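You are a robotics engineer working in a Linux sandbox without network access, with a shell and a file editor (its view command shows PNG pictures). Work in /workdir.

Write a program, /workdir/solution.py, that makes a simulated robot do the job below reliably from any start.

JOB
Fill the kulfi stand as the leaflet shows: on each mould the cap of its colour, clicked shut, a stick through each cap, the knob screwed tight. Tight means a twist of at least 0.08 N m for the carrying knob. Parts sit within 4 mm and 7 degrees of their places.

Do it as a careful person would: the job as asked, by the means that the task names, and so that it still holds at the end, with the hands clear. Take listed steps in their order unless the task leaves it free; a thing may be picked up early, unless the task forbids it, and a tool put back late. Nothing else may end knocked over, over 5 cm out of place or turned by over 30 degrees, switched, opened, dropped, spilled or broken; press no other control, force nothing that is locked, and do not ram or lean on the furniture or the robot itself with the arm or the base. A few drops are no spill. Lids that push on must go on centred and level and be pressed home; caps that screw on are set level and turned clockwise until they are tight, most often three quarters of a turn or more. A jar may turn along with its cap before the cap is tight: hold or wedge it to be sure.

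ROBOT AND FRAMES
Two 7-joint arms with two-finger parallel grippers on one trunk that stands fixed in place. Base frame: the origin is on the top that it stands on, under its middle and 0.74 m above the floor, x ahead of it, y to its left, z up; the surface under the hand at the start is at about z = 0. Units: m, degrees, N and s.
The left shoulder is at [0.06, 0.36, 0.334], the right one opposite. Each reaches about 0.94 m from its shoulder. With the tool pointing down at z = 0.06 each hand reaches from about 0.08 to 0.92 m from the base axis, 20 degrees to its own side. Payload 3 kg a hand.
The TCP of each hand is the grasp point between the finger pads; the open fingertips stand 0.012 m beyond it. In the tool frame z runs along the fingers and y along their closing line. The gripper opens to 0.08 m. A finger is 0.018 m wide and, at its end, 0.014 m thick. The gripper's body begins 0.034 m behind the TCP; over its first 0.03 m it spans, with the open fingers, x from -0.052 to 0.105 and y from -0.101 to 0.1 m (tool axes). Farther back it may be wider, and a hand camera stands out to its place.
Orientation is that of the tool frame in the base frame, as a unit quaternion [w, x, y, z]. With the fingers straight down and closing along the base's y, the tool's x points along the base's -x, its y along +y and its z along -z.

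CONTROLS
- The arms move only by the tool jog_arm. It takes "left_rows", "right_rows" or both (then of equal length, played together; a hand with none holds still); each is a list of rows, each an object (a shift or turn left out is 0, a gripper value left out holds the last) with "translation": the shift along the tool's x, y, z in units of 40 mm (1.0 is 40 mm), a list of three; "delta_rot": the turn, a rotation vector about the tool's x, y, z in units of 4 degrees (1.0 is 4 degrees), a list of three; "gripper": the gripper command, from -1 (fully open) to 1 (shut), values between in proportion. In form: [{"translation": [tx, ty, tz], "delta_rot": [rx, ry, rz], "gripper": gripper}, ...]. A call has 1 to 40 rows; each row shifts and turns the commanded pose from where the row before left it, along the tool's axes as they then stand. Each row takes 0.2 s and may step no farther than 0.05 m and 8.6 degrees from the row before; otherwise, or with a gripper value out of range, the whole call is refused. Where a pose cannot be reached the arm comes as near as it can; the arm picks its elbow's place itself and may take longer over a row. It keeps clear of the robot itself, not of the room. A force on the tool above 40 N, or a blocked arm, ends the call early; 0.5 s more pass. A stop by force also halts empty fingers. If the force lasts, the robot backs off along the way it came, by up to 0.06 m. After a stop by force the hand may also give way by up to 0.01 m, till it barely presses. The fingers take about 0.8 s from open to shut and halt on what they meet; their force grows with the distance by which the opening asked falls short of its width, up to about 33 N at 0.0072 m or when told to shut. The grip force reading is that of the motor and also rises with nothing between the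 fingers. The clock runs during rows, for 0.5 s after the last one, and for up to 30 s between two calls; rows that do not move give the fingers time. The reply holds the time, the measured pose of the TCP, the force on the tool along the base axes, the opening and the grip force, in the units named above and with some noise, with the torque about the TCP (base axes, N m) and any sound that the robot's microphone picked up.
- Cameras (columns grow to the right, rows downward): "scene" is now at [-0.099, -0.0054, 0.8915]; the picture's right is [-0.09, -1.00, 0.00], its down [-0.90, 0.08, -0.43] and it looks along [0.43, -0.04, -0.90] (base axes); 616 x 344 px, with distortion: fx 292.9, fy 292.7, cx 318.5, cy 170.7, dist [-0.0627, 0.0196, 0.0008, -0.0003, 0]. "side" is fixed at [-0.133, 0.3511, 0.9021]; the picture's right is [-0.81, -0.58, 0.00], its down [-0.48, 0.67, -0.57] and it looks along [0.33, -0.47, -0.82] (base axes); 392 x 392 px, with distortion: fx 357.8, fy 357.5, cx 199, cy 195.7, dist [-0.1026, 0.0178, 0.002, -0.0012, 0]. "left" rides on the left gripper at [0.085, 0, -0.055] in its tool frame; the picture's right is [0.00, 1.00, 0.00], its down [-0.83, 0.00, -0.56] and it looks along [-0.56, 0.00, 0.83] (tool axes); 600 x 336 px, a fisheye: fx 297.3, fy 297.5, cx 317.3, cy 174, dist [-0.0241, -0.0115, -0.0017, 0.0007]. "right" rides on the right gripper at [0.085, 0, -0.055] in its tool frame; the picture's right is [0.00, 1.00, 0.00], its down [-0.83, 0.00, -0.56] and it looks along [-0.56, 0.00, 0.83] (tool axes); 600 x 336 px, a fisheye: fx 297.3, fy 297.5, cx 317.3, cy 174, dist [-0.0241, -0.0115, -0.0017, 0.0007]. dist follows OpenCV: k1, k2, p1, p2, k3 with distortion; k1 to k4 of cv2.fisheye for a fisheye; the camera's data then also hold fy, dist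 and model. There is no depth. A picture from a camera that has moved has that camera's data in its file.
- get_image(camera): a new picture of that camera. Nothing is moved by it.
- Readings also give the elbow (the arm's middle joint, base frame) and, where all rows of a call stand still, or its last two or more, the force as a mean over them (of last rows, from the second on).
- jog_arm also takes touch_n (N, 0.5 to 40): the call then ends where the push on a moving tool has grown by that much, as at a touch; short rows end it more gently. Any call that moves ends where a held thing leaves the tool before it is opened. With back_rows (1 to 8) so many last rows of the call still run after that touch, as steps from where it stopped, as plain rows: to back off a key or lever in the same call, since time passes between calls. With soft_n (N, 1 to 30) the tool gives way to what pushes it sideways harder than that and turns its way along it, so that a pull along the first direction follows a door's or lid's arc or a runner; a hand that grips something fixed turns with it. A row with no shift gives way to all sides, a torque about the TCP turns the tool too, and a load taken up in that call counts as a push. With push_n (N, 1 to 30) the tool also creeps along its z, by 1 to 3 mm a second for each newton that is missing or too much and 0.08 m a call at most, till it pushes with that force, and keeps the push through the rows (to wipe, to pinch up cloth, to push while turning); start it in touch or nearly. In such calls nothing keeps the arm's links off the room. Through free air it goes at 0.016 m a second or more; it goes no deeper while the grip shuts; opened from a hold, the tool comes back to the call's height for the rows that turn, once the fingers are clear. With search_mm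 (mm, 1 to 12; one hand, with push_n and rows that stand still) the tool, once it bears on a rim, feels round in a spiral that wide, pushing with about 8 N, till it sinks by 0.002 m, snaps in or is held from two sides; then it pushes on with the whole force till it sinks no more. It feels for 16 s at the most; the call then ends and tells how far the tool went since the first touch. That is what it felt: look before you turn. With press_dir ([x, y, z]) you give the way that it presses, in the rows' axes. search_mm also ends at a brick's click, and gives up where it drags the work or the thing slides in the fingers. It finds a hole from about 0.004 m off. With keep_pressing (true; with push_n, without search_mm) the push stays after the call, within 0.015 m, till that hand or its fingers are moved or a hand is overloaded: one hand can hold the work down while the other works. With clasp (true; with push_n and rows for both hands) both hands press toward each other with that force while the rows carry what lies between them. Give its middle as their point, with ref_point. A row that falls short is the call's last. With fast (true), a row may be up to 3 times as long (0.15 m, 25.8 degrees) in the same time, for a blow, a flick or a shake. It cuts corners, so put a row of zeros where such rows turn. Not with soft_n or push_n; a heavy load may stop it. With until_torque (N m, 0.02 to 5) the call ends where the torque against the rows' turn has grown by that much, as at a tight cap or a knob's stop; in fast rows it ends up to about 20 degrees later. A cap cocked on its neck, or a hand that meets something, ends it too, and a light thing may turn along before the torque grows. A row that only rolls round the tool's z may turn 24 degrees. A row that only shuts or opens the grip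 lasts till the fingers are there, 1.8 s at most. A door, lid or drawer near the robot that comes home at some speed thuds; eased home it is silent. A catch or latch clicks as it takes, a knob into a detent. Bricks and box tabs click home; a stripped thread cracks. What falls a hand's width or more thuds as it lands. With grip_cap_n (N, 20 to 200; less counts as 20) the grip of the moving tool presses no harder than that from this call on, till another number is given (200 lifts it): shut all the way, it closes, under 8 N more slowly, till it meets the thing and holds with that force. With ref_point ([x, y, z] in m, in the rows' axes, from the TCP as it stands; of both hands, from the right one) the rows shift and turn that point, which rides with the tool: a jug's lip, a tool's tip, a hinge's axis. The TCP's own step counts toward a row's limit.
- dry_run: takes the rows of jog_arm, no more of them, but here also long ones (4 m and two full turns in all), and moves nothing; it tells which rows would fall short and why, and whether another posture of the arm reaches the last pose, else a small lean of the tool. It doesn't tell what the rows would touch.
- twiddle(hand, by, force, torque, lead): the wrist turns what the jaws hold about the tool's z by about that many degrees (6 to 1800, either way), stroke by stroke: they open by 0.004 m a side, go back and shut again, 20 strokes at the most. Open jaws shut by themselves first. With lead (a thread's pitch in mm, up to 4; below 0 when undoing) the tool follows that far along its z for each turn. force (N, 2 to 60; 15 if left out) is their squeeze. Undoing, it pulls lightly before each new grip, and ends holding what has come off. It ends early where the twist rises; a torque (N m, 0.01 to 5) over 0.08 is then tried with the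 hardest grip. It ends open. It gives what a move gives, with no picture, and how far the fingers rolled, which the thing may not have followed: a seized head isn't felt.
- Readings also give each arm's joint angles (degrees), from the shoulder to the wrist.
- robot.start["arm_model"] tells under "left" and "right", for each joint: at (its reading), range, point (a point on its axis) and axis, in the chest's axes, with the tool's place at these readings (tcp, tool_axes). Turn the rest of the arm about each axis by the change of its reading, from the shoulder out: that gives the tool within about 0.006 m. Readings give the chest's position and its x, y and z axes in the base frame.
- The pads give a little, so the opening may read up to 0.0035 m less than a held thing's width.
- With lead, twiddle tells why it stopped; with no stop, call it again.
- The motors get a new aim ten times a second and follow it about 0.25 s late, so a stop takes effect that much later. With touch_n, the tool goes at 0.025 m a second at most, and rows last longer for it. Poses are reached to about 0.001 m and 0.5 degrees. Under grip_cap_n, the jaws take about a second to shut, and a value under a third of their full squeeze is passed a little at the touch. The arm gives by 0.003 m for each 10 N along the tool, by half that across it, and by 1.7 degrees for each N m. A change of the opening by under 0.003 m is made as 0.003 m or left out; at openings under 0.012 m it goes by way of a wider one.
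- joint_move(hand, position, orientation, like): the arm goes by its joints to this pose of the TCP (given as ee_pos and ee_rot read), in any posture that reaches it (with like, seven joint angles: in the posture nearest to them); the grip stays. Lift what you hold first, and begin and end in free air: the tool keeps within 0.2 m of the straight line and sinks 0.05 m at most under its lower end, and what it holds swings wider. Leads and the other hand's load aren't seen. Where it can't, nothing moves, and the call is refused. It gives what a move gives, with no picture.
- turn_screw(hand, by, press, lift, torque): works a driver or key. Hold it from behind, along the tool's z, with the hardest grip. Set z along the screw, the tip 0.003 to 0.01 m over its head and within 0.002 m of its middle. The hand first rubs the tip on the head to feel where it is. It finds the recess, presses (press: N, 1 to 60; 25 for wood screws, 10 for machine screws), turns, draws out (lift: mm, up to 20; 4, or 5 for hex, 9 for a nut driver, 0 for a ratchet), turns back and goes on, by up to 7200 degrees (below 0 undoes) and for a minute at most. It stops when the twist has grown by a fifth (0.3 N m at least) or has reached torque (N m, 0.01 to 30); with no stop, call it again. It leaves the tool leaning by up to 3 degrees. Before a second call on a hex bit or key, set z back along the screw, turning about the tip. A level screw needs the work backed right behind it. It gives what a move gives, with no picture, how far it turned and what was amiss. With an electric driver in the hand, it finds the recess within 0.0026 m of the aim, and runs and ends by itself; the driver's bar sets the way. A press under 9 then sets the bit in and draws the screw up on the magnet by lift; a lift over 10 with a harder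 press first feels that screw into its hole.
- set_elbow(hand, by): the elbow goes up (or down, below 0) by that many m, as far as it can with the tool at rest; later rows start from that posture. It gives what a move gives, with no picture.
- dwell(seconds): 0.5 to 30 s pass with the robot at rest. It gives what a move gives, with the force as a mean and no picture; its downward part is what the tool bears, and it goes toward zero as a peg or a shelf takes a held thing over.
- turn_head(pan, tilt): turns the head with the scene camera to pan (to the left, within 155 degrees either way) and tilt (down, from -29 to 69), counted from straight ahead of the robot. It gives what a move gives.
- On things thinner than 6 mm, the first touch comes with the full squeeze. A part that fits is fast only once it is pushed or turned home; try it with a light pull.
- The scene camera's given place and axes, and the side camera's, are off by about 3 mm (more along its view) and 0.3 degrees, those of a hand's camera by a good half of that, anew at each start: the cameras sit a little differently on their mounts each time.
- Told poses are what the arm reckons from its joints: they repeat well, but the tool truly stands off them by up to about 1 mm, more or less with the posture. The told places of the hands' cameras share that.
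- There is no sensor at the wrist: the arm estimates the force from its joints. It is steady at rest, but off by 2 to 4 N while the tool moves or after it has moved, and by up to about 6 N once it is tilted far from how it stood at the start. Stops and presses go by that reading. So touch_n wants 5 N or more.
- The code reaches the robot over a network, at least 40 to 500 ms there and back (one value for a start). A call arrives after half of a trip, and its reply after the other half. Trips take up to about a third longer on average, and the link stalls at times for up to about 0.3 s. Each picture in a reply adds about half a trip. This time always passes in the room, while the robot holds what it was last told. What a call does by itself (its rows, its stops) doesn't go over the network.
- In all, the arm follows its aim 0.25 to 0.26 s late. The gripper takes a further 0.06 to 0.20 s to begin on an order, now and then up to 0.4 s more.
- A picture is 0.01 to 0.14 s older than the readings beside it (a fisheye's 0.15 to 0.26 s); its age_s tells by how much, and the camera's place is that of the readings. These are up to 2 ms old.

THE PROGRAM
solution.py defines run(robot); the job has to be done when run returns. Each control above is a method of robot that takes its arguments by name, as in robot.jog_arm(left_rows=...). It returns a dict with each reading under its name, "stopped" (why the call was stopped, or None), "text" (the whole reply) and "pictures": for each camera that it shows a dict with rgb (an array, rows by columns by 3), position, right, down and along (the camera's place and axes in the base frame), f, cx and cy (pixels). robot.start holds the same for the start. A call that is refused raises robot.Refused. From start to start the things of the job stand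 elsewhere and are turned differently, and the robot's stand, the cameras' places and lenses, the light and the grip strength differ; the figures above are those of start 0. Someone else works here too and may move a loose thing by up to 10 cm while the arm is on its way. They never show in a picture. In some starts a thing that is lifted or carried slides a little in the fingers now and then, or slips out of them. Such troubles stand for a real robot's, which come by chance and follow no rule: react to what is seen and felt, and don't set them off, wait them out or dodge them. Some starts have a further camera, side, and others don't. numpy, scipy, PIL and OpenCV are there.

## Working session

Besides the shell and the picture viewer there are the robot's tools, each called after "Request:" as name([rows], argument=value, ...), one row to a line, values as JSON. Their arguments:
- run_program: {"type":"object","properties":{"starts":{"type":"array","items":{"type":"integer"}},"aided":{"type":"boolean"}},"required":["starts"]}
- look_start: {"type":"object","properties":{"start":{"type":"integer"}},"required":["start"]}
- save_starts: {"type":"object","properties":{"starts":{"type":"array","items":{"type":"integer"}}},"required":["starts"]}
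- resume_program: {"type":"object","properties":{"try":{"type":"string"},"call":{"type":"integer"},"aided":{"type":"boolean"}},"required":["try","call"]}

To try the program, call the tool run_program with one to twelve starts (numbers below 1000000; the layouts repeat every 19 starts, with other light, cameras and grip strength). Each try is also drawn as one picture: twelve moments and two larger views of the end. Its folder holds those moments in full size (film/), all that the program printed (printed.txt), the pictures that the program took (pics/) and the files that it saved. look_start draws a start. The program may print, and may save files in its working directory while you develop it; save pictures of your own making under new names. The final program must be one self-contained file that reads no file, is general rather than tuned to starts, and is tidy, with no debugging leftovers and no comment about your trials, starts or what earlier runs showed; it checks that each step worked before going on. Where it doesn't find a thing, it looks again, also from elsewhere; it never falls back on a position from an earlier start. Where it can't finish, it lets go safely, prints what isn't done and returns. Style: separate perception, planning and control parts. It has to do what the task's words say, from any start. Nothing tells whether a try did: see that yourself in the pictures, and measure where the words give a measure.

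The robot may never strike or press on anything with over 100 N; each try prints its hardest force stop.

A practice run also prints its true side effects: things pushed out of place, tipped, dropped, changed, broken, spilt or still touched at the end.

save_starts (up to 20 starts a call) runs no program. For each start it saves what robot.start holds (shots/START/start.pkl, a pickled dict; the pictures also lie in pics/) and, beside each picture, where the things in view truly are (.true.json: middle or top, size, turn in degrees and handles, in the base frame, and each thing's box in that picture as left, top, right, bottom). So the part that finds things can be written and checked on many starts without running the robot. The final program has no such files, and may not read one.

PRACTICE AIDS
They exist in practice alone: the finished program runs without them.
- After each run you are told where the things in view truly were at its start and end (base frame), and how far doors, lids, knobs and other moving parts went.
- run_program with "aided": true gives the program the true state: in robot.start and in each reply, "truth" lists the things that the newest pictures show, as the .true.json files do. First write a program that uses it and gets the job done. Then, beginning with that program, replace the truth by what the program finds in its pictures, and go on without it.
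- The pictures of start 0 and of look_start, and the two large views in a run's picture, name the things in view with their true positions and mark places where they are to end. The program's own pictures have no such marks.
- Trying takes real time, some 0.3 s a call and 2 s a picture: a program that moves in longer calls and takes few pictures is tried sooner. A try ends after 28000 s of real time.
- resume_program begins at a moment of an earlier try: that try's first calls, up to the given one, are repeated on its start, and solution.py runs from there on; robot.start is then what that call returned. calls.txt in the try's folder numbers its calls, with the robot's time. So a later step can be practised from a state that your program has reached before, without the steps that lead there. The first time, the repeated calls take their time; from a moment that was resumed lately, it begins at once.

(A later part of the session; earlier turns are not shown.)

```bash
cd /workdir; ls runs shots; python3 - <<'E'
import pickle,glob
for s in range(19):
    d=pickle.load(open(f'shots/{s}/start.pkl','rb'))
    print(s, d['left_ee_pos'], d['right_ee_pos'], [round(x) for x in d['left_joint angles']], [round(x) for x in d['right_joint angles']])
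E
```

```text
runs:
002_start7
003_start0
004_start0
005_start0
006_start0
007_start0
008_start0
009_start0
011_start0
011_start1
011_start10
011_start13
011_start14
011_start18
011_start2
011_start3
011_start4
011_start5
011_start6
011_start7
012_start0
013_start1
014_start1
015_start3
015_start5
015_start9
016_start0
017_start0
018_start0
019_start18
020_start13
020_start4
021_start0
021_start1
021_start10
021_start11
021_start12
021_start2
021_start3
021_start5
021_start6
021_start7
021_start8
021_start9
022_start10

shots:
0
1
10
11
12
13
14
15
16
17
18
19
2
20
21
22
23
24
25
26
27
28
29
3
30
31
32
33
34
35
36
37
4
5
6
7
8
9
0 [0.6688, 0.0103, 0.3113] [0.3846, -0.3824, 0.3069] [25, 29, 6, 81, -3, 70, 32] [-4, -39, 0, 159, 0, 61, -4]
1 [0.6645, 0.1728, 0.3503] [0.4577, -0.2955, 0.329] [13, 14, 5, 97, -1, 69, 18] [5, -25, 4, 145, 2, 60, 7]
2 [0.6587, 0.0043, 0.2579] [0.3548, -0.3825, 0.3296] [30, 30, 1, 87, -1, 63, 31] [3, -48, -6, 160, -5, 68, 0]
3 [0.5958, 0.0302, 0.301] [0.5356, -0.4357, 0.2498] [28, 16, 4, 103, -1, 62, 32] [-9, -5, 0, 138, 0, 47, -9]
4 [0.5795, 0.2339, 0.2626] [0.6309, -0.2955, 0.3512] [9, 2, 5, 126, 0, 51, 14] [4, 4, 2, 111, 0, 65, 6]
5 [0.6669, 0.2093, 0.2863] [0.5554, -0.2074, 0.3243] [10, 16, 5, 105, -2, 60, 15] [11, -4, 6, 125, 0, 59, 17]
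6 [0.6592, 0.1639, 0.3503] [0.5141, -0.3398, 0.3262] [13, 14, 5, 98, -1, 68, 19] [2, -16, 0, 137, 0, 59, 2]
7 [0.5622, 0.3425, 0.2505] [0.5938, -0.1596, 0.3001] [2, -2, 0, 134, 0, 48, 2] [16, 6, 4, 116, 0, 58, 21]
8 [0.6639, 0.139, 0.3369] [0.5107, -0.4078, 0.2776] [14, 16, 7, 96, -2, 68, 21] [-7, -12, 1, 141, 0, 51, -6]
9 [0.5769, 0.2447, 0.297] [0.4548, -0.2536, 0.3401] [8, -1, 5, 125, 0, 56, 12] [6, -25, 8, 143, 4, 62, 12]
10 [0.4886, 0.3678, 0.2981] [0.5489, -0.1101, 0.2677] [-2, -18, 1, 144, 0, 55, -1] [22, 4, 5, 123, 0, 52, 27]
11 [0.5945, 0.2186, 0.3302] [0.4933, -0.1942, 0.347] [10, 1, 5, 118, 0, 61, 15] [13, -15, 8, 133, 2, 62, 19]
12 [0.6067, 0.2726, 0.2795] [0.4881, -0.2007, 0.3438] [5, 4, 4, 122, 0, 54, 9] [11, -16, 9, 134, 3, 62, 18]
13 [0.577, 0.3698, 0.2442] [0.5161, -0.163, 0.2746] [0, 1, -1, 131, 0, 48, -1] [-12, -6, 35, 133, 4, 52, 20]
14 [0.5445, 0.0224, 0.3342] [0.4384, -0.4191, 0.3351] [31, 7, 4, 109, -1, 64, 35] [-9, -29, 0, 147, 0, 62, -9]
15 [0.6741, 0.1042, 0.275] [0.5692, -0.3963, 0.3387] [16, 23, 7, 95, -3, 62, 25] [-4, -7, 0, 125, 0, 61, -4]
16 [0.5625, 0.3783, 0.3414] [0.5724, -0.1581, 0.3033] [-2, -8, 0, 126, 0, 62, -2] [17, 2, 5, 120, 0, 58, 22]
17 [0.579, 0.1596, 0.276] [0.4709, -0.2207, 0.3029] [16, 5, 5, 121, 0, 54, 21] [-12, -20, 29, 142, 12, 56, 10]
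18 [0.6122, 0.0049, 0.2771] [0.4246, -0.3733, 0.2824] [28, 22, 5, 97, -2, 61, 34] [-5, -29, 3, 155, 2, 54, -3]
```

```bash
cd /workdir; for r in 021_start7 021_start10; do echo == $r; grep -n -i "force\|stopped" runs/$r/trace.txt | cut -c1-330 | head -8; done; head -30 runs/021_start10/trace.txt | cut -c1-220; cat dev/t30.py; ls runs/022_start10; cat runs/022_start10/printed.txt | head -30
```

```text
== 021_start7
58:53 t76.6 r jog t_rows=7 ouch_n=7.0 [0.2749 0.1133 0.0956] [-6.7 -0.6] F[ 1.9 -1.6  0.4] w0.0413 q[31,23,33,132,-26,30,91]  ["stopped in row 7 (right hand): the force on the tool changed by as much as was asked; the commanded pose now lies on the row's line,as far along as the tool got"]
160:150 t226.8 l jog t_rows=3 ouch_n=7.0 [0.3132 0.0458 0.091 ] [52.1  0.2] F[-0.3 -0.6 -0.6] w0.0422 q[40,7,10,156,-3,18,106]  ["stopped in row 3 (left hand): the force on the tool changed by as much as was asked; the commanded pose now lies on the row's line,as far along as the tool got"]
206:181 t276.7 l jog t_rows=4 ouch_n=7.0 [0.3881 0.0609 0.0938] [137.3 -14.9] F[ 0.   0.4 -0.2] w0.0411 q[37,15,5,137,-2,42,-179]  ["stopped in row 4 (left hand): the force on the tool changed by as much as was asked; the commanded pose now lies on the row's line,as far along as the tool got"]
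245:209 t315.6 l jog t_rows=4 ouch_n=7.0 [0.3979 0.1364 0.0918] [-150.8   -0.2] F[0.3 0.8 0. ] w0.041 q[32,7,2,155,0,18,-117]  ["stopped in row 4 (left hand): the force on the tool changed by as much as was asked; the commanded pose now lies on the row's line,as far along as the tool got"]
257:218 t333.2 r joi  [ 0.5932 -0.5432  0.4403] [13.2 -7.3] F[ 0.1 -1.1  0.6] w0.0642 q[15,-5,-34,109,1,69,-32] 31.1 ['stops so far: 1,the hardest at 120 N','stopped (right hand): the force on the tool passed its limit at 120 N (the readings are from after the stop); the commanded pose is now the measured one']
258:!! the right arm was stopped on its way
278:242 t381.6 r joi  [ 0.5925 -0.5438  0.4432] [13.6 -7.5] F[-0.8 -0.5  0.1] w0.0642 q[15,-5,-34,109,1,69,-33] 31.3 ['stops so far: 2,the hardest at 378 N','stopped (right hand): the force on the tool passed its limit at 378 N (the readings are from after the stop); the commanded pose is now the measured one']
279:!! the right arm was stopped on its way
== 021_start10
54:52 t80.9 r jog t_rows=3 ouch_n=7.0 [0.2746 0.106  0.0912] [ 2.1 -0.3] F[0.3 1.5 1.7] w0.0422 q[18,27,44,133,-37,32,89]  ["stopped in row 3 (right hand): the force on the tool changed by as much as was asked; the commanded pose now lies on the row's line,as far along as the tool got"]
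103:86 t133.5 l jog t_rows=4 ouch_n=7.0 [0.3208 0.0448 0.0911] [62.  -0.3] F[-0.3  1.4  1.2] w0.0411 q[44,7,6,154,-3,18,115]  ["stopped in row 4 (left hand): the force on the tool changed by as much as was asked; the commanded pose now lies on the row's line,as far along as the tool got"]
114:94 t148.0 r joi  [ 0.4844 -0.5742  0.4063] [41.  -1.6] F[-6.3 -2.7  1.3] w0.0644 q[22,-8,-49,112,2,89,-67] 6.0 ['stops so far: 1,the hardest at 446 N','stopped (right hand): the force on the tool passed its limit at 446 N (the readings are from after the stop); the commanded pose is now the measured one']
115:!! the right arm was stopped on its way
116:95 t149.3 r joi  [ 0.4899 -0.5551  0.4046] [36.6 -2.9] F[-1.7  0.7  1.1] w0.0644 q[22,-11,-47,114,3,86,-60] 87.7 ['stops so far: 2,the hardest at 446 N','stopped (right hand): the force on the tool passed its limit at 40 N (the readings are from after the stop); the commanded pose is now the measured one']
117:!! the right arm was stopped on its way
1 t1.0 l jog t_rows=2 [0.4887 0.368  0.3404] [-0.  -0.1] F[ 0.5  1.3 -0.8] w0.0799 q[-2,-21,1,140,0,61,-1]  
   picture 0  get_ready<do
4 t3.6 r jog t_rows=3 [ 0.5488 -0.1096  0.34  ] [ 0.1 -0.1] F[-0.5  1.2 -0.2] w0.0799 q[22,0,5,117,0,63,27]  
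   picture 1  get_ready<do
7 t7.0 r joi  [ 0.5225 -0.5474  0.4158] [-11.5  -0.1] F[ 0.1 -0.6  1.8] w0.0799 q[9,-12,-30,118,1,74,-10] 2.4 
8 t9.7 r joi  [ 0.2102 -0.7921  0.3868] [-18.5  -8. ] F[-0.4 -0.5 -1.4] w0.0799 q[-1,-24,-69,118,1,85,-45] 0.8 
9 t11.7 l joi  [0.3901 0.0693 0.3498] [ 0.1 28.9] F[-0.9  2.   0. ] w0.0799 q[35,-5,-1,120,16,90,31] 1.8 
   picture 2  survey<do
12 t14.8 l joi  [0.2894 0.2105 0.3504] [ 0.4 28.8] F[ 0.9 -1.9  0.1] w0.0799 q[28,-33,-3,146,10,93,24] 0.8 
   picture 3  survey<do
15 t18.2 l joi  [0.3901 0.3301 0.35  ] [ 0.1 29. ] F[-1.8 -0.8  1.3] w0.0799 q[-13,-21,16,134,5,94,-1] 1.2 
   picture 4  survey<do
18 t21.5 l joi  [0.3101 0.3474 0.5034] [-6.8 -4.5] F[0.7 0.8 0.1] w0.0799 q[-2,-56,-6,140,14,95,-10] 0.2 
19 t24.1 l joi  [0.2095 0.7929 0.3861] [18.4 -8. ] F[2.5 2.4 0.4] w0.0799 q[-1,-24,-70,118,1,85,-46] 0.9 
20 t27.8 r joi  [ 0.39   -0.3308  0.35  ] [-0.1 29.2] F[0.4 0.4 0.5] w0.0799 q[3,-20,1,134,2,94,3] 0.2 
   picture 5  survey<do
23 t30.7 r joi  [ 0.29   -0.2099  0.3507] [ 0. 29.] F[0.  0.5 0.8] w0.0799 q[28,-33,-4,146,10,93,24] 1.1 
   picture 6  survey<do
26 t33.7 r joi  [ 0.3899 -0.0694  0.3503] [ 0.1 29. ] F[ 1.1 -0.1  1.5] w0.0799 q[32,-5,2,120,16,90,30] 5.7 
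   picture 7  survey<do
   survey: Stand(centre=array([0.338, 0.106]), angle=np.float64(182.0)) white-cap[ 0.218 -0.092] pink-cap[ 0.308 -0.084] yellow-cap[ 0.306 -0.17 ] green-cap[ 0.214 -0.176] purple-cap[ 0.222 -0.262] pink-mould[0.326 0.384
== yellow-mould
29 t44.6 r joi  [0.3526 0.0836 0.2435] [108.8  20.7] F[ 0.3 -1.1  0.1] w0.0799 q[24,23,40,104,-17,86,-42] 0.7 
30 t47.2 r joi  [0.3091 0.2586 0.31  ] [-150.     0.1] F[-0.1 -0.1  1.6] w0.0799 q[14,49,77,89,-49,81,-115] 2.0 
31 t48.2 r jog t_rows=1 [0.3091 0.2585 0.3099] [-150.1    0.1] F[-0.3 -0.1  1.6] w0.064 q[14,49,77,89,-48,81,-115]  
32 t49.7 r jog t_rows=4 [0.2524 0.3139 0.22  ] [-150.2   -0. ] F[-0.1 -1.   0.8] w0.064 q[28,56,68,85,-53,74,-109]  
   picture 8 yellow-mould sight<pick
      fit track_part n1 r10 support 0.46 foot [0.2524 0.3161 0.004 ] moved [0.4 2.1 0. ] turn [0. 0. 0.]
35 t52.5 r jog t_rows=4 [0.2522 0.3156 0.123 ] [-150.1    0. ] F[ 0.6 -0.3  0.4] w0.064 q[30,63,62,86,-59,67,-107]  
   picture 9 yellow-mould sight<pick
from vt import *
for d in sorted(glob.glob('runs/021_*'))+sorted(glob.glob('runs/020_*')):
    L=pickle.load(open(d+'/log.pkl','rb')); S=[p for p in L if 'survey' in p['tag']]; out=[]
    for j in range(0,min(len(S),18),6):
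        V=[logview(p,p['mount']) for p in S[j:j+6]]; _p=sol.peaks; got=[]
        def pk(*a): r=_p(a[0],0.0,0.03,1); got.append(r); return r
        sol.peaks=pk; find_leaflet(V); sol.peaks=_p; out.append('%s %.2f'%(got[0][0][0].round(3),got[0][0][1]))
    print(d[5:],*out)
calls.txt
film
film.png
pics
printed.txt
room.pkl
solution.py
```

```bash
cd /workdir; cat dev/seg.sh dev/tr.sh; python3 dev/sum.py 021 | cut -c1-200 | grep -v SLID | head -70
```

```text
#!/bin/bash
# usage: seg.sh run firstcall lastcall [width]
awk -v a=$2 -v b=$3 '$1 ~ /^[0-9]+$/ {n=$1} n>=a && n<=b' /workdir/runs/$1/trace.txt | grep -v "picture.*survey\|fit track_held" | sed 's/stopped in row [0-9]* ([a-z]* hand): the force on the tool changed.*/TOUCH/; s/jog t_rows=/j/; s/  */ /g; s/stops so far[^]]*//' | cut -c1-${4:-200}
#!/bin/bash
# usage: tr.sh run from-regex to-regex
sed -n "/$2/,/$3/p" /workdir/runs/$1/trace.txt | sed 's/stopped in row [0-9]* ([a-z]* hand): the force on the tool changed.*/TOUCH/; s/ q\[[-0-9,]*\]//; s/jog t_rows=/j/; s/  */ /g' | cut -c1-${4:-200}
021_start0 t952 real 1118 cpu 84 conf {'mould': 0.36, 'cap': 0.47, 'knob': 0.47, 'stick': 0.46} search 
021_start1 t1006 real 1167 cpu 65 conf {'mould': 0.46, 'cap': 0.4, 'knob': 0.44, 'stick': 0.41} search pu-mould
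021_start2 t1170 real 1403 cpu 120 conf {'mould': 0.44, 'cap': 0.13, 'knob': 0.43, 'stick': 0.4} search wh-mould pu-mould
      purple-cap@334: the purple cap is not where it was
      purple-cap@366: the purple cap is not where it was
      purple-cap@402: thud
      purple-cap@402: the right hand was stopped: stopped in row 20 (right hand): the held thing left the too
      purple-cap@460: the cap did not click
      purple-cap@487: the cap is not to be seen on the stand
      purple-cap@510: the cap is not to be seen
   >> Not done: purple cap (the cap is not to be seen)
   >> Not done: purple stick (its cap is not done)
021_start3 t929 real 1106 cpu 70 conf {'mould': 0.37, 'cap': 0.45, 'knob': 0.43, 'stick': 0.43} search bl-knob
021_start5 t1045 real 1197 cpu 65 conf {'mould': 0.39, 'cap': 0.4, 'knob': 0.43, 'stick': 0.41} search 
021_start6 t977 real 1172 cpu 73 conf {'mould': 0.43, 'cap': 0.36, 'knob': 0.41, 'stick': 0.36} search pu-mould bl-knob wh-stick
      yellow-mould@37: the right hand was stopped: stopped in row 4 (right hand): the held thing left the tool
021_start7 t1196 real 1406 cpu 118 conf {'mould': 0.33, 'cap': 0.39, 'knob': 0.43, 'stick': 0.41} search bl-knob
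      green-mould@67: the green mould is not where it was
      green-mould@100: the green mould is not where it was
      purple-mould@218: the right arm was stopped on its way
      purple-mould@242: the right arm was stopped on its way
      purple-mould@277: the stand is not where it was
021_start8 t1543 real 1711 cpu 197 conf {'mould': 0.35, 'cap': 0.43, 'knob': 0.44, 'stick': 0.36} search bl-knob
      pink-cap@287: the cap did not go into its place
      pink-cap@370: the cap did not go into its place
      pink-cap@376: the left hand was stopped: stopped in row 1 (left hand): the force on the tool passed i
      pink-cap@397: the cap is not to be seen
      pink-cap@417: the cap is not to be seen
      pink-cap@437: the cap is not to be seen
      pink-cap@457: the cap is not to be seen
      white-cap@493: the left hand was stopped: stopped in row 1 (left hand): the force on the tool changed 
      white-cap@530: the left hand was stopped: stopped in row 1 (left hand): the force on the tool changed 
      white-cap@566: the left hand was stopped: stopped in row 1 (left hand): the force on the tool changed 
      purple-cap@633: the left hand fell short of its aim
      purple-cap@665: the purple cap is not where it was
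      purple-cap@700: the left hand fell short of its aim
      purple-cap@732: the purple cap is not where it was
      purple-cap@767: the left hand fell short of its aim
      purple-cap@798: the purple cap is not where it was
   >> Not done: pink cap (the cap is not to be seen)
   >> Not done: purple cap (the purple cap is not where it was)
   >> Not done: pink stick (its cap is not done)
   >> Not done: purple stick (its cap is not done)
021_start9 t932 real 1110 cpu 67 conf {'mould': 0.4, 'cap': 0.39, 'knob': 0.48, 'stick': 0.48} search bl-knob
021_start10 t149 real 177 cpu 16 conf {'mould': 0.37} search 
      pink-mould@94: the right arm was stopped on its way
      pink-mould@95: the right arm was stopped on its way
   >> Stopped: the right arm was stopped on its way
   >> Not done: pink mould (the right arm was stopped on its way)
   >> Not done: white mould (not reached)
   >> Not done: purple mould (not reached)
   >> Not done: yellow cap (not reached)
   >> Not done: green cap (not reached)
   >> Not done: pink cap (not reached)
   >> Not done: white cap (not reached)
   >> Not done: purple cap (not reached)
   >> Not done: black knob (not reached)
   >> Not done: yellow stick (not reached)
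   >> Not done: green stick (not reached)
   >> Not done: pink stick (not reached)
   >> Not done: white stick (not reached)
   >> Not done: purple stick (not reached)
021_start11 t1172 real 1294 cpu 110 conf {'mould': 0.43, 'cap': 0.42, 'knob': 0.42, 'stick': 0.49} search 
      yellow-cap@191: the yellow cap is not where it was
      yellow-cap@213: there is no way to take the yellow cap
      yellow-cap@233: there is no way to take the yellow cap
      yellow-cap@253: there is no way to take the yellow cap
      yellow-cap@273: there is no way to take the yellow cap
      yellow-cap@293: there is no way to take the yellow cap
   >> Not done: yellow cap (there is no way to take the yellow cap)
```

```bash
cd /workdir; dev/seg.sh 021_start8 255 290 230; echo; dev/seg.sh 021_start7 60 70 200;  dev/seg.sh 021_start2 326 335 200; dev/seg.sh 021_start2 390 403 200
```

```text
256 t355.6 l j3 [ 0.455 -0.1043 0.1299] [139.6 -0.8] F[-0.9 0.1 1. ] w0.0496 q[53,27,-4,114,2,41,-172] 
 picture 47 pink-cap look_at_held<look_at_held
 truth: pink mould cap [0.454, -0.104, 0.196] -> [0.455, -0.104, 0.127] tilt 1 yaw -66.0
 held cap by [-0. -0. 0.] turn 0.0 foot in tool [-1.3 0. 16.2]
 fit track_stand n19 r10 support 0.39 foot [ 0.4047 -0.0609 0. ] moved [-0.7 0.6 0. ] turn [0. 0. 0.1]
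 fit locate n1 r6 support 0.54 foot [ 0.4536 -0.1023 0.012 ] moved [-0.1 -0.1 0. ] turn [0. 0. 0.]
259 t358.5 l j1 [ 0.4545 -0.1036 0.1301] [139.6 -0.8] F[-1.2 1.6 1.5] w0.0496 q[53,26,-4,114,2,41,-172] 
260 t359.3 l j1 ouch_n=7.0 [ 0.4545 -0.1036 0.1248] [139.6 -0.8] F[-0.6 -0.6 1.6] w0.0496 q[53,27,-4,114,2,40,-172] 
261 t361.5 l j8 ouch_n=7.0 [ 0.4544 -0.1036 0.1127] [139.6 -0.8] F[-2.3 1.3 2.8] w0.0496 q[53,28,-3,114,2,39,-172] 
262 t363.4 l j7 ouch_n=7.0 [ 0.4546 -0.1037 0.1052] [139.6 -0.7] F[-3.6 1.3 4.3] w0.0496 q[52,29,-3,114,2,38,-172] 
263 t364.4 l j2 ouch_n=7.0 [ 0.4548 -0.1036 0.105 ] [139.7 -0.7] F[-3.6 1.7 10.1] w0.0496 q[52,29,-3,114,3,38,-173] 
264 t365.3 l j1 [ 0.4549 -0.1023 0.124 ] [139.6 -1. ] F[ 1.5 1.2 -0.5] w0.0496 q[52,27,-2,114,2,40,-172] 
265 t366.1 l j1 [ 0.4542 -0.1041 0.131 ] [139.6 -0.9] F[-0.1 1.6 -1.2] w0.0496 q[52,26,-2,114,2,41,-172] 
 picture 48 pink-cap look_at_held<look_at_held
 held cap by [-0.1 -0. 0.1] turn 0.0 foot in tool [-1.4 -0. 16.2]
 fit track_stand n19 r10 support 0.38 foot [ 0.4047 -0.0611 0. ] moved [-0.1 -0.2 0. ] turn [0. 0. 0.]
268 t368.7 l j1 [ 0.4543 -0.104 0.1308] [139.6 -1.1] F[-0.1 1.6 -1.2] w0.0496 q[52,26,-2,114,2,41,-172] 
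 picture 49 pink-cap look_at_held<look_at_held
 held cap by [-0. -0. -0.] turn 0.0 foot in tool [-1.4 -0. 16.2]
 fit track_stand n19 r10 support 0.38 foot [ 0.4047 -0.0611 0. ] moved [0. 0. 0.] turn [ 0. 0. -0.]
 fit locate n1 r6 support 0.52 foot [ 0.4533 -0.1023 0.012 ] moved [-0.3 0.1 0. ] turn [0. 0. 0.]
271 t371.5 l j1 [ 0.4542 -0.104 0.1308] [139.6 -1.1] F[ 0. 1.7 -1.2] w0.0496 q[52,26,-2,114,2,41,-172] 
272 t372.3 l j1 ouch_n=7.0 [ 0.4542 -0.1041 0.1244] [139.6 -1.1] F[-0.7 0.3 -0.1] w0.0496 q[52,27,-2,114,2,40,-172] 
273 t374.5 l j8 ouch_n=7.0 [ 0.4545 -0.1041 0.1131] [139.6 -1.1] F[-1.4 1. 0.4] w0.0496 q[54,28,-4,113,3,39,-173] 
274 t375.9 l j7 ouch_n=7.0 [ 0.4547 -0.1044 0.1126] [139.8 -1.2] F[ 0. -0.9 0.4] w0.0496 q[53,29,-4,113,3,39,-173] ["TOUCH
275 t376.7 l j1 [ 0.4545 -0.1042 0.1301] [139.6 -1.2] F[-0.6 0.1 -1.1] w0.0496 q[53,27,-4,113,3,41,-173] 
 picture 50 pink-cap look_at_held<look_at_held
 truth: pink mould cap [0.455, -0.104, 0.128] -> [0.455, -0.104, 0.128] tilt 6 yaw -66.0
 held SLID cap by [ 0.4 -0. 0. ] turn 4.3 foot in tool [-2.3 -0. 16.2]
 fit track_stand n19 r10 support 0.39 foot [ 0.4049 -0.0611 0. ] moved [ 0.2 -0. 0. ] turn [ 0. 0. -0.1]
278 t379.6 l j1 [ 0.4537 -0.1035 0.1304] [139.7 4.3] F[0. 1.6 1.7] w0.0496 q[54,25,-4,118,2,33,-171] 
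 picture 51 pink-cap look_at_held<look_at_held
 truth: pink mould cap [0.455, -0.104, 0.128] -> [0.455, -0.103, 0.128] tilt 1 yaw -66.0
 held cap by [0. 0.1 0.2] turn 0.0 foot in tool [-2.5 0.1 16.5]
 fit track_stand n19 r10 support 0.40 foot [ 0.4049 -0.0614 0. ] moved [-0.1 -0.2 0. ] turn [0. 0. 0.1]
 fit locate n1 r6 support 0.46 foot [ 0.4535 -0.1026 0.012 ] moved [-0.2 0. 0. ] turn [0. 0. 0.]
281 t382.2 l j1 [ 0.4538 -0.1035 0.1315] [139.7 5.3] F[-0.1 -0.8 1.8] w0.0496 q[54,24,-4,119,1,32,-171] 
282 t383.0 l j1 ouch_n=7.0 [ 0.4534 -0.1035 0.1249] [139.7 5.2] F[-1.1 -0.4 0.7] w0.0496 q[54,25,-4,119,1,31,-171] 
283 t385.2 l j8 ouch_n=7.0 [ 0.4538 -0.1035 0.113 ] [139.7 5.2] F[-1.6 -1.6 1.4] w0.0496 q[54,27,-4,119,1,30,-171] 
284 t386.9 l j6 ouch_n=7.0 [ 0.4539 -0.1036 0.1055] [139.7 5.2] F[-0.8 1.5 5.9] w0.0496 q[54,28,-4,118,1,29,-171] 
285 t387.9 l j2 ouch_n=7.0 [ 0.4544 -0.1032 0.1051] [139.6 5.1] F[-3.5 2.1 8.7] w0.0496 q[53,28,-3,118,2,29,-172] 
286 t388.6 l j1 [ 0.4549 -0.1023 0.1251] [139.7 4.9] F[-0.4 -1.1 -0.8] w0.0496 q[53,25,-3,119,1,31,-171] 
287 t389.4 l j1 [ 0.4542 -0.1039 0.132 ] [139.6 5.1] F[-2.3 -0.4 -1.6] w0.0496 q[53,24,-3,118,1,32,-171] 
!! the cap did not go into its place
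288 t390.5 l j3 [ 0.4533 -0.1043 0.2002] [139.6 5.1] F[ 0.2 0.4 -0.7] w0.0496 q[55,17,-5,118,1,40,-171] 
289 t393.4 l j9 [ 0.3476 -0.3377 0.2022] [143.7 5.3] F[-1.8 -0.6 0.1] w0.0496 q[69,42,-1,76,-3,57,-147] 
290 t394.1 l j1 [ 0.348 -0.3354 0.1995] [144.2 5.2] F[-2.7 0.4 -0.9] w0.0496 q[69,42,-1,77,-3,57,-146] 
 picture 52 pink-cap look_at_held<look_at_held
 truth: pink mould cap [0.455, -0.103, 0.128] -> [0.349, -0.336, 0.197] tilt 0 yaw -61.0
 held cap by [0.2 0. 0.1] turn 0.0 foot in tool [-2.4 0.1 16.6]

60 t89.5 r joi [ 0.2105 -0.7927 0.3856] [-18.3 -7.9] F[-0.3 -0.1 -0.2] w0.0642 q[0,-24,-70,118,1,85,-46] 0.8 
61 t91.9 l joi [0.3605 0.5721 0.3651] [35.3 -1.3] F[-0.1 0.3 0.5] w0.08 q[3,-44,-38,147,-16,68,15] 1.0 
62 t93.7 l joi [0.4259 0.4775 0.3096] [60.1 -0.3] F[-0.2 0.7 -0.1] w0.08 q[9,-30,-25,150,-15,59,54] 1.4 
63 t94.8 l j1 [0.4257 0.4777 0.3096] [60. -0.2] F[-0.1 0.8 -0.1] w0.064 q[9,-30,-25,150,-15,59,54] 
64 t96.0 l j3 [0.4253 0.4781 0.2198] [60. -0.1] F[ 1.3 1. -0.5] w0.064 q[9,-20,-28,156,-14,43,53] 
 picture 14 green-mould sight<pick
 fit track_part n1 r10 support 0.45 foot [0.4272 0.4773 0.004 ] moved [ 1.2 -0.7 0. ] turn [0. 0. 0.]
67 t99.0 l j4 [0.4272 0.4776 0.1231] [60. -0.] F[ 0.4 0.5 -0.4] w0.064 q[13,-2,-32,159,-3,23,44] 
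 picture 15 green-mould sight<pick
 fit track_part n1 r10 support 0.27 foot [0.4271 0.4774 0.004 ] moved [-0.1 0.1 0. ] turn [0. 0. 0.]
!! the green mould is not where it was
70 t101.9 l j4 [0.4266 0.4775 0.2206] [60. -0.1] F[ 2.4 -0.9 -1.3] w0.064 q[11,-21,-30,156,-15,43,53] 
326 t481.7 l j12 push_n=30 [ 0.433 -0.094 0.1153] [-179.9 0.1] F[-1.3 5.1 29.7] w0.0233 q[10,33,41,117,-33,42,-107] ['heard: snap']
327 t483.1 l j4 [ 0.4318 -0.0912 0.2067] [-179.9 0.2] F[ 0.2 -0.2 -3.5] w0.0233 q[3,23,50,118,-23,49,-114] 
328 t483.9 l j1 [ 0.4329 -0.094 0.2196] [-179.9 0.1] F[ 1.6 -0.2 -3.2] w0.0233 q[3,22,51,117,-22,51,-114] 
 picture 58 white-cap confirm<take_step
 truth: white mould cap [0.433, -0.092, 0.128] -> [0.431, -0.093, 0.102] tilt 0 yaw -160.0
 fit track_stand n21 r10 support 0.42 foot [ 0.368 -0.0917 0. ] moved [0.4 0.2 0. ] turn [0. 0. 0.]
 fit locate n1 r6 support 0.47 foot [ 0.4318 -0.0915 0.09 ] moved [-0.1 -0.3 0. ] turn [0. 0. 0.]
== purple-cap
331 t489.3 l j3 [ 0.4336 -0.0938 0.3101] [-179.9 0.2] F[ 1.2 -0.7 -2.2] w0.0233 q[-2,13,56,112,-13,61,-121] 
332 t493.0 l joi [ 0.3027 -0.3964 0.31 ] [-89.9 -25.7] F[ 1.5 -0.6 -2.4] w0.0233 q[30,52,60,78,-46,50,2] 2.9 
333 t494.2 l j1 [ 0.303 -0.3963 0.3101] [-90. -25.8] F[ 1.5 -0.7 -2.4] w0.068 q[30,52,60,78,-46,50,2] 
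334 t495.6 l j4 [ 0.2648 -0.4619 0.2201] [-89.9 -25.7] F[ 1.9 0.3 -1.9] w0.068 q[46,64,52,62,-49,48,3] 
 picture 59 purple-cap sight<pick
 fit track_part n1 r10 support 0.90 foot [ 0.2648 -0.4614 0.004 ] moved [0.8 0.6 0. ] turn [0. 0. 0.]
!! the purple cap is not where it was
391 t595.6 r joi [ 0.3266 -0.4932 0.3099] [-45.1 38.1] F[ 1.1 0.6 -0.6] w0.0638 q[-28,-18,-4,140,7,95,12] 1.3 
392 t596.6 r j1 [ 0.3266 -0.4932 0.3099] [-45.1 38.1] F[ 1. 0.7 -0.7] w0.0678 q[-28,-18,-4,140,7,95,12] 
393 t598.0 r j4 [ 0.2645 -0.4616 0.22 ] [-45.3 38.2] F[1.8 0.2 0.5] w0.0678 q[-28,-22,-5,158,6,81,10] 
 picture 73 purple-cap sight<pick
 fit track_part n1 r10 support 0.58 foot [ 0.2653 -0.4616 0.004 ] moved [1.3 0.4 0. ] turn [0. 0. 0.]
396 t601.1 r j6 [ 0.2662 -0.4616 0.0642] [-45.1 38.2] F[ 2.1 1. -0.8] w0.0678 q[-26,7,-5,160,12,51,4] 
 picture 74 purple-cap sight<pick
 fit track_part n1 r10 support 0.38 foot [ 0.2656 -0.4616 0.004 ] moved [0.3 0.1 0. ] turn [0. 0. 0.]
399 t604.6 r j2 ouch_n=7.0 [ 0.2663 -0.4611 0.0237] [-45.2 38.3] F[2.3 1.2 1. ] w0.0678 q[-26,16,-4,158,15,44,1] 
400 t606.4 r j1 [ 0.2664 -0.4611 0.0238] [-45.2 38.1] F[2.3 1.2 0.9] w0.0484 q[-26,16,-4,158,15,44,1] 
401 t608.2 r j6 [ 0.2658 -0.4599 0.1998] [-45.3 38.2] F[ 0.7 1.1 -0.2] w0.0484 q[-27,-19,-6,160,6,77,10] 
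402 t613.0 r j20 [0.4096 0.1278 0.2 ] [ 0.1 38.2] F[ 2.6 1.6 -1.1] w0.0244 q[22,37,29,92,12,81,46] ['heard: thud','stopped in row 20 (right hand): the held thing left the tool; the commanded pose is n
!! the right hand was stopped: stopped in row 20 (right hand): the held thing left the tool; the commanded pose is now the measured one
403 t614.6 r j1 [0.4097 0.1277 0.1999] [ 0.1 38.2] F[ 2.7 1.2 -1. ] w0.0675 q[22,37,29,92,12,81,46] 
```

```bash
cd /workdir; for r in 021_start11 021_start12; do grep -n "survey:" runs/$r/trace.txt | head -2 | cut -c1-700; grep -n "truth: yellow mould cap" runs/$r/trace.txt | head -3; done; grep -l "not where it was" runs/0[12]*/trace.txt; cat dev/tab2.py; python3 - <<'E'
import json
d=json.load(open('/workdir/shots/11/pics/000_scene.true.json'))
for t in (d if isinstance(d,list) else d['things']): print(t)
E
```

```text
20:   survey: Stand(centre=array([0.39 , 0.026]), angle=np.float64(156.0)) white-cap[ 0.24  -0.192] pink-cap[ 0.33  -0.182] yellow-cap[ 0.33  -0.266] green-cap[ 0.24  -0.276] purple-cap[ 0.25 -0.36] white-mould[0.446 0.222] pink-mould[0.376 0.284] yellow-mould[0.302 0.214] purple-mould[0.246 0.354] green-mould[0.442 0.376] bamboo-stick[ 0.424 -0.18 ] bamboo-stick[ 0.434 -0.33 ] bamboo-stick[ 0.436 -0.38 ] bamboo-stick[ 0.43 -0.28] bamboo-stick[ 0.428 -0.23 ] black-knob[ 0.336 -0.372]
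269:   survey: Stand(centre=array([0.392, 0.026]), angle=np.float64(156.0)) white-cap[ 0.24  -0.192] pink-cap[ 0.33  -0.182] yellow-cap[ 0.374 -0.324] green-cap[ 0.24  -0.276] purple-cap[ 0.25 -0.36] bamboo-stick[ 0.426 -0.182] bamboo-stick[ 0.434 -0.33 ] bamboo-stick[ 0.436 -0.38 ] bamboo-stick[ 0.428 -0.232] bamboo-stick[ 0.43 -0.28] black-knob[ 0.336 -0.372]
250:      truth: yellow mould cap [0.331, -0.266, 0.016] -> [0.375, -0.322, 0.016] tilt 0 yaw -88.0
20:   survey: Stand(centre=array([0.342, 0.062]), angle=np.float64(200.0)) white-cap[ 0.238 -0.142] pink-cap[ 0.328 -0.138] yellow-cap[ 0.322 -0.222] green-cap[ 0.232 -0.226] purple-cap[ 0.236 -0.312] pink-mould[0.378 0.334] yellow-mould[0.304 0.264] white-mould[0.464 0.254] green-mould[0.444 0.424] purple-mould[0.322 0.472] bamboo-stick[ 0.422 -0.142] bamboo-stick[ 0.422 -0.294] bamboo-stick[ 0.42  -0.344] bamboo-stick[ 0.422 -0.244] bamboo-stick[ 0.422 -0.194] black-knob[ 0.32  -0.328]
280:   survey: Stand(centre=array([0.342, 0.062]), angle=np.float64(200.0)) white-cap[ 0.238 -0.142] yellow-cap[ 0.374 -0.198] pink-cap[ 0.328 -0.138] green-cap[ 0.232 -0.226] purple-cap[ 0.236 -0.312] bamboo-stick[ 0.422 -0.144] bamboo-stick[ 0.42  -0.344] bamboo-stick[ 0.422 -0.194] bamboo-stick[ 0.422 -0.294] bamboo-stick[ 0.422 -0.244] black-knob[ 0.32  -0.328]
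261:      truth: yellow mould cap [0.322, -0.221, 0.016] -> [0.375, -0.196, 0.016] tilt 0 yaw -91.0
runs/020_start13/trace.txt
runs/021_start11/trace.txt
runs/021_start12/trace.txt
runs/021_start2/trace.txt
runs/021_start7/trace.txt
runs/021_start8/trace.txt
import pickle,json,glob,numpy as np
def things(s):
    T={}
    st=[]
    for f in glob.glob(f'shots/{s}/pics/*.true.json'):
        for t in json.load(open(f))['things']:
            if 'stick' in t['name']:
                if t['centre'][:2] not in st: st.append(t['centre'][:2])
            else: T[t['name'].split()[0]]=t
    return T,sorted(st,key=lambda p:-p[1])
if __name__=='__main__':
  for k in range(19):
    for s in (k,k+19):
        S=pickle.load(open(f'shots/{s}/start.pkl','rb')); T,st=things(s)
        f=lambda n: ('%4d,%4d'%tuple(np.round(np.array(T[n]['centre'][:2])*1000)) if n in T else '   ?,   ?')
        print('%2d'%s,f('kulfi'),'%5d'%T['kulfi']['yaw'] if 'kulfi' in T else '',' | '.join(f(n) for n in('mango','pista','rose','malai','jamun','yellow','green','pink','white','purple')),len(st),np.round(S['chest position'],3),'side' in S['pictures'])
{'name': 'kulfi stand', 'centre': [0.392, 0.026, 0.074], 'size': [0.184, 0.184, 0.147], 'yaw': 103.0, 'tilt': 0, 'foot_top_z': [0.0, 0.147], 'box': [304, 135, 361, 192]}
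{'name': 'mango mould', 'centre': [0.303, 0.215, 0.048], 'size': [0.042, 0.042, 0.088], 'yaw': -90.0, 'tilt': 0, 'foot_top_z': [0.004, 0.092], 'box': [259, 164, 274, 186]}
{'name': 'bamboo stick', 'centre': [0.427, -0.18, 0.074], 'size': [0.006, 0.006, 0.14], 'yaw': -87.0, 'tilt': 0, 'foot_top_z': [0.004, 0.144], 'box': [398, 139, 408, 160]}
{'name': 'pista mould', 'centre': [0.443, 0.375, 0.048], 'size': [0.042, 0.042, 0.088], 'yaw': -90.0, 'tilt': 0, 'foot_top_z': [0.004, 0.092], 'box': [219, 120, 236, 144]}
{'name': 'bamboo stick', 'centre': [0.429, -0.23, 0.074], 'size': [0.006, 0.006, 0.14], 'yaw': -87.0, 'tilt': 0, 'foot_top_z': [0.004, 0.144], 'box': [414, 140, 426, 161]}
{'name': 'rose mould', 'centre': [0.378, 0.285, 0.048], 'size': [0.042, 0.042, 0.088], 'yaw': -90.0, 'tilt': 0, 'foot_top_z': [0.004, 0.092], 'box': [241, 140, 257, 163]}
{'name': 'bamboo stick', 'centre': [0.432, -0.28, 0.074], 'size': [0.006, 0.006, 0.14], 'yaw': -87.0, 'tilt': 0, 'foot_top_z': [0.004, 0.144], 'box': [429, 142, 443, 162]}
{'name': 'malai mould', 'centre': [0.447, 0.222, 0.048], 'size': [0.042, 0.042, 0.088], 'yaw': 71.0, 'tilt': 0, 'foot_top_z': [0.004, 0.092], 'box': [267, 123, 281, 147]}
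{'name': 'bamboo stick', 'centre': [0.435, -0.33, 0.074], 'size': [0.006, 0.006, 0.14], 'yaw': -87.0, 'tilt': 0, 'foot_top_z': [0.004, 0.144], 'box': [444, 143, 461, 163]}
{'name': 'jamun mould', 'centre': [0.246, 0.353, 0.048], 'size': [0.042, 0.042, 0.088], 'yaw': -174.0, 'tilt': 0, 'foot_top_z': [0.004, 0.092], 'box': [208, 175, 227, 198]}
{'name': 'bamboo stick', 'centre': [0.438, -0.38, 0.074], 'size': [0.006, 0.006, 0.14], 'yaw': -87.0, 'tilt': 0, 'foot_top_z': [0.004, 0.144], 'box': [460, 144, 478, 165]}
{'name': 'yellow mould cap', 'centre': [0.331, -0.266, 0.016], 'size': [0.05, 0.05, 0.023], 'yaw': -87.0, 'tilt': 0, 'foot_top_z': [0.004, 0.027], 'box': [415, 185, 433, 200]}
{'name': 'green mould cap', 'centre': [0.242, -0.276, 0.016], 'size': [0.05, 0.05, 0.023], 'yaw': -87.0, 'tilt': 0, 'foot_top_z': [0.004, 0.027], 'box': [420, 212, 438, 229]}
{'name': 'pink mould cap', 'centre': [0.332, -0.18, 0.016], 'size': [0.05, 0.05, 0.023], 'yaw': -87.0, 'tilt': 0, 'foot_top_z': [0.004, 0.027], 'box': [389, 181, 405, 197]}
{'name': 'white mould cap', 'centre': [0.242, -0.19, 0.016], 'size': [0.05, 0.05, 0.023], 'yaw': -87.0, 'tilt': 0, 'foot_top_z': [0.004, 0.027], 'box': [391, 208, 408, 226]}
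{'name': 'purple mould cap', 'centre': [0.251, -0.36, 0.016], 'size': [0.05, 0.05, 0.023], 'yaw': -87.0, 'tilt': 0, 'foot_top_z': [0.004, 0.027], 'box': [448, 212, 466, 230]}
```

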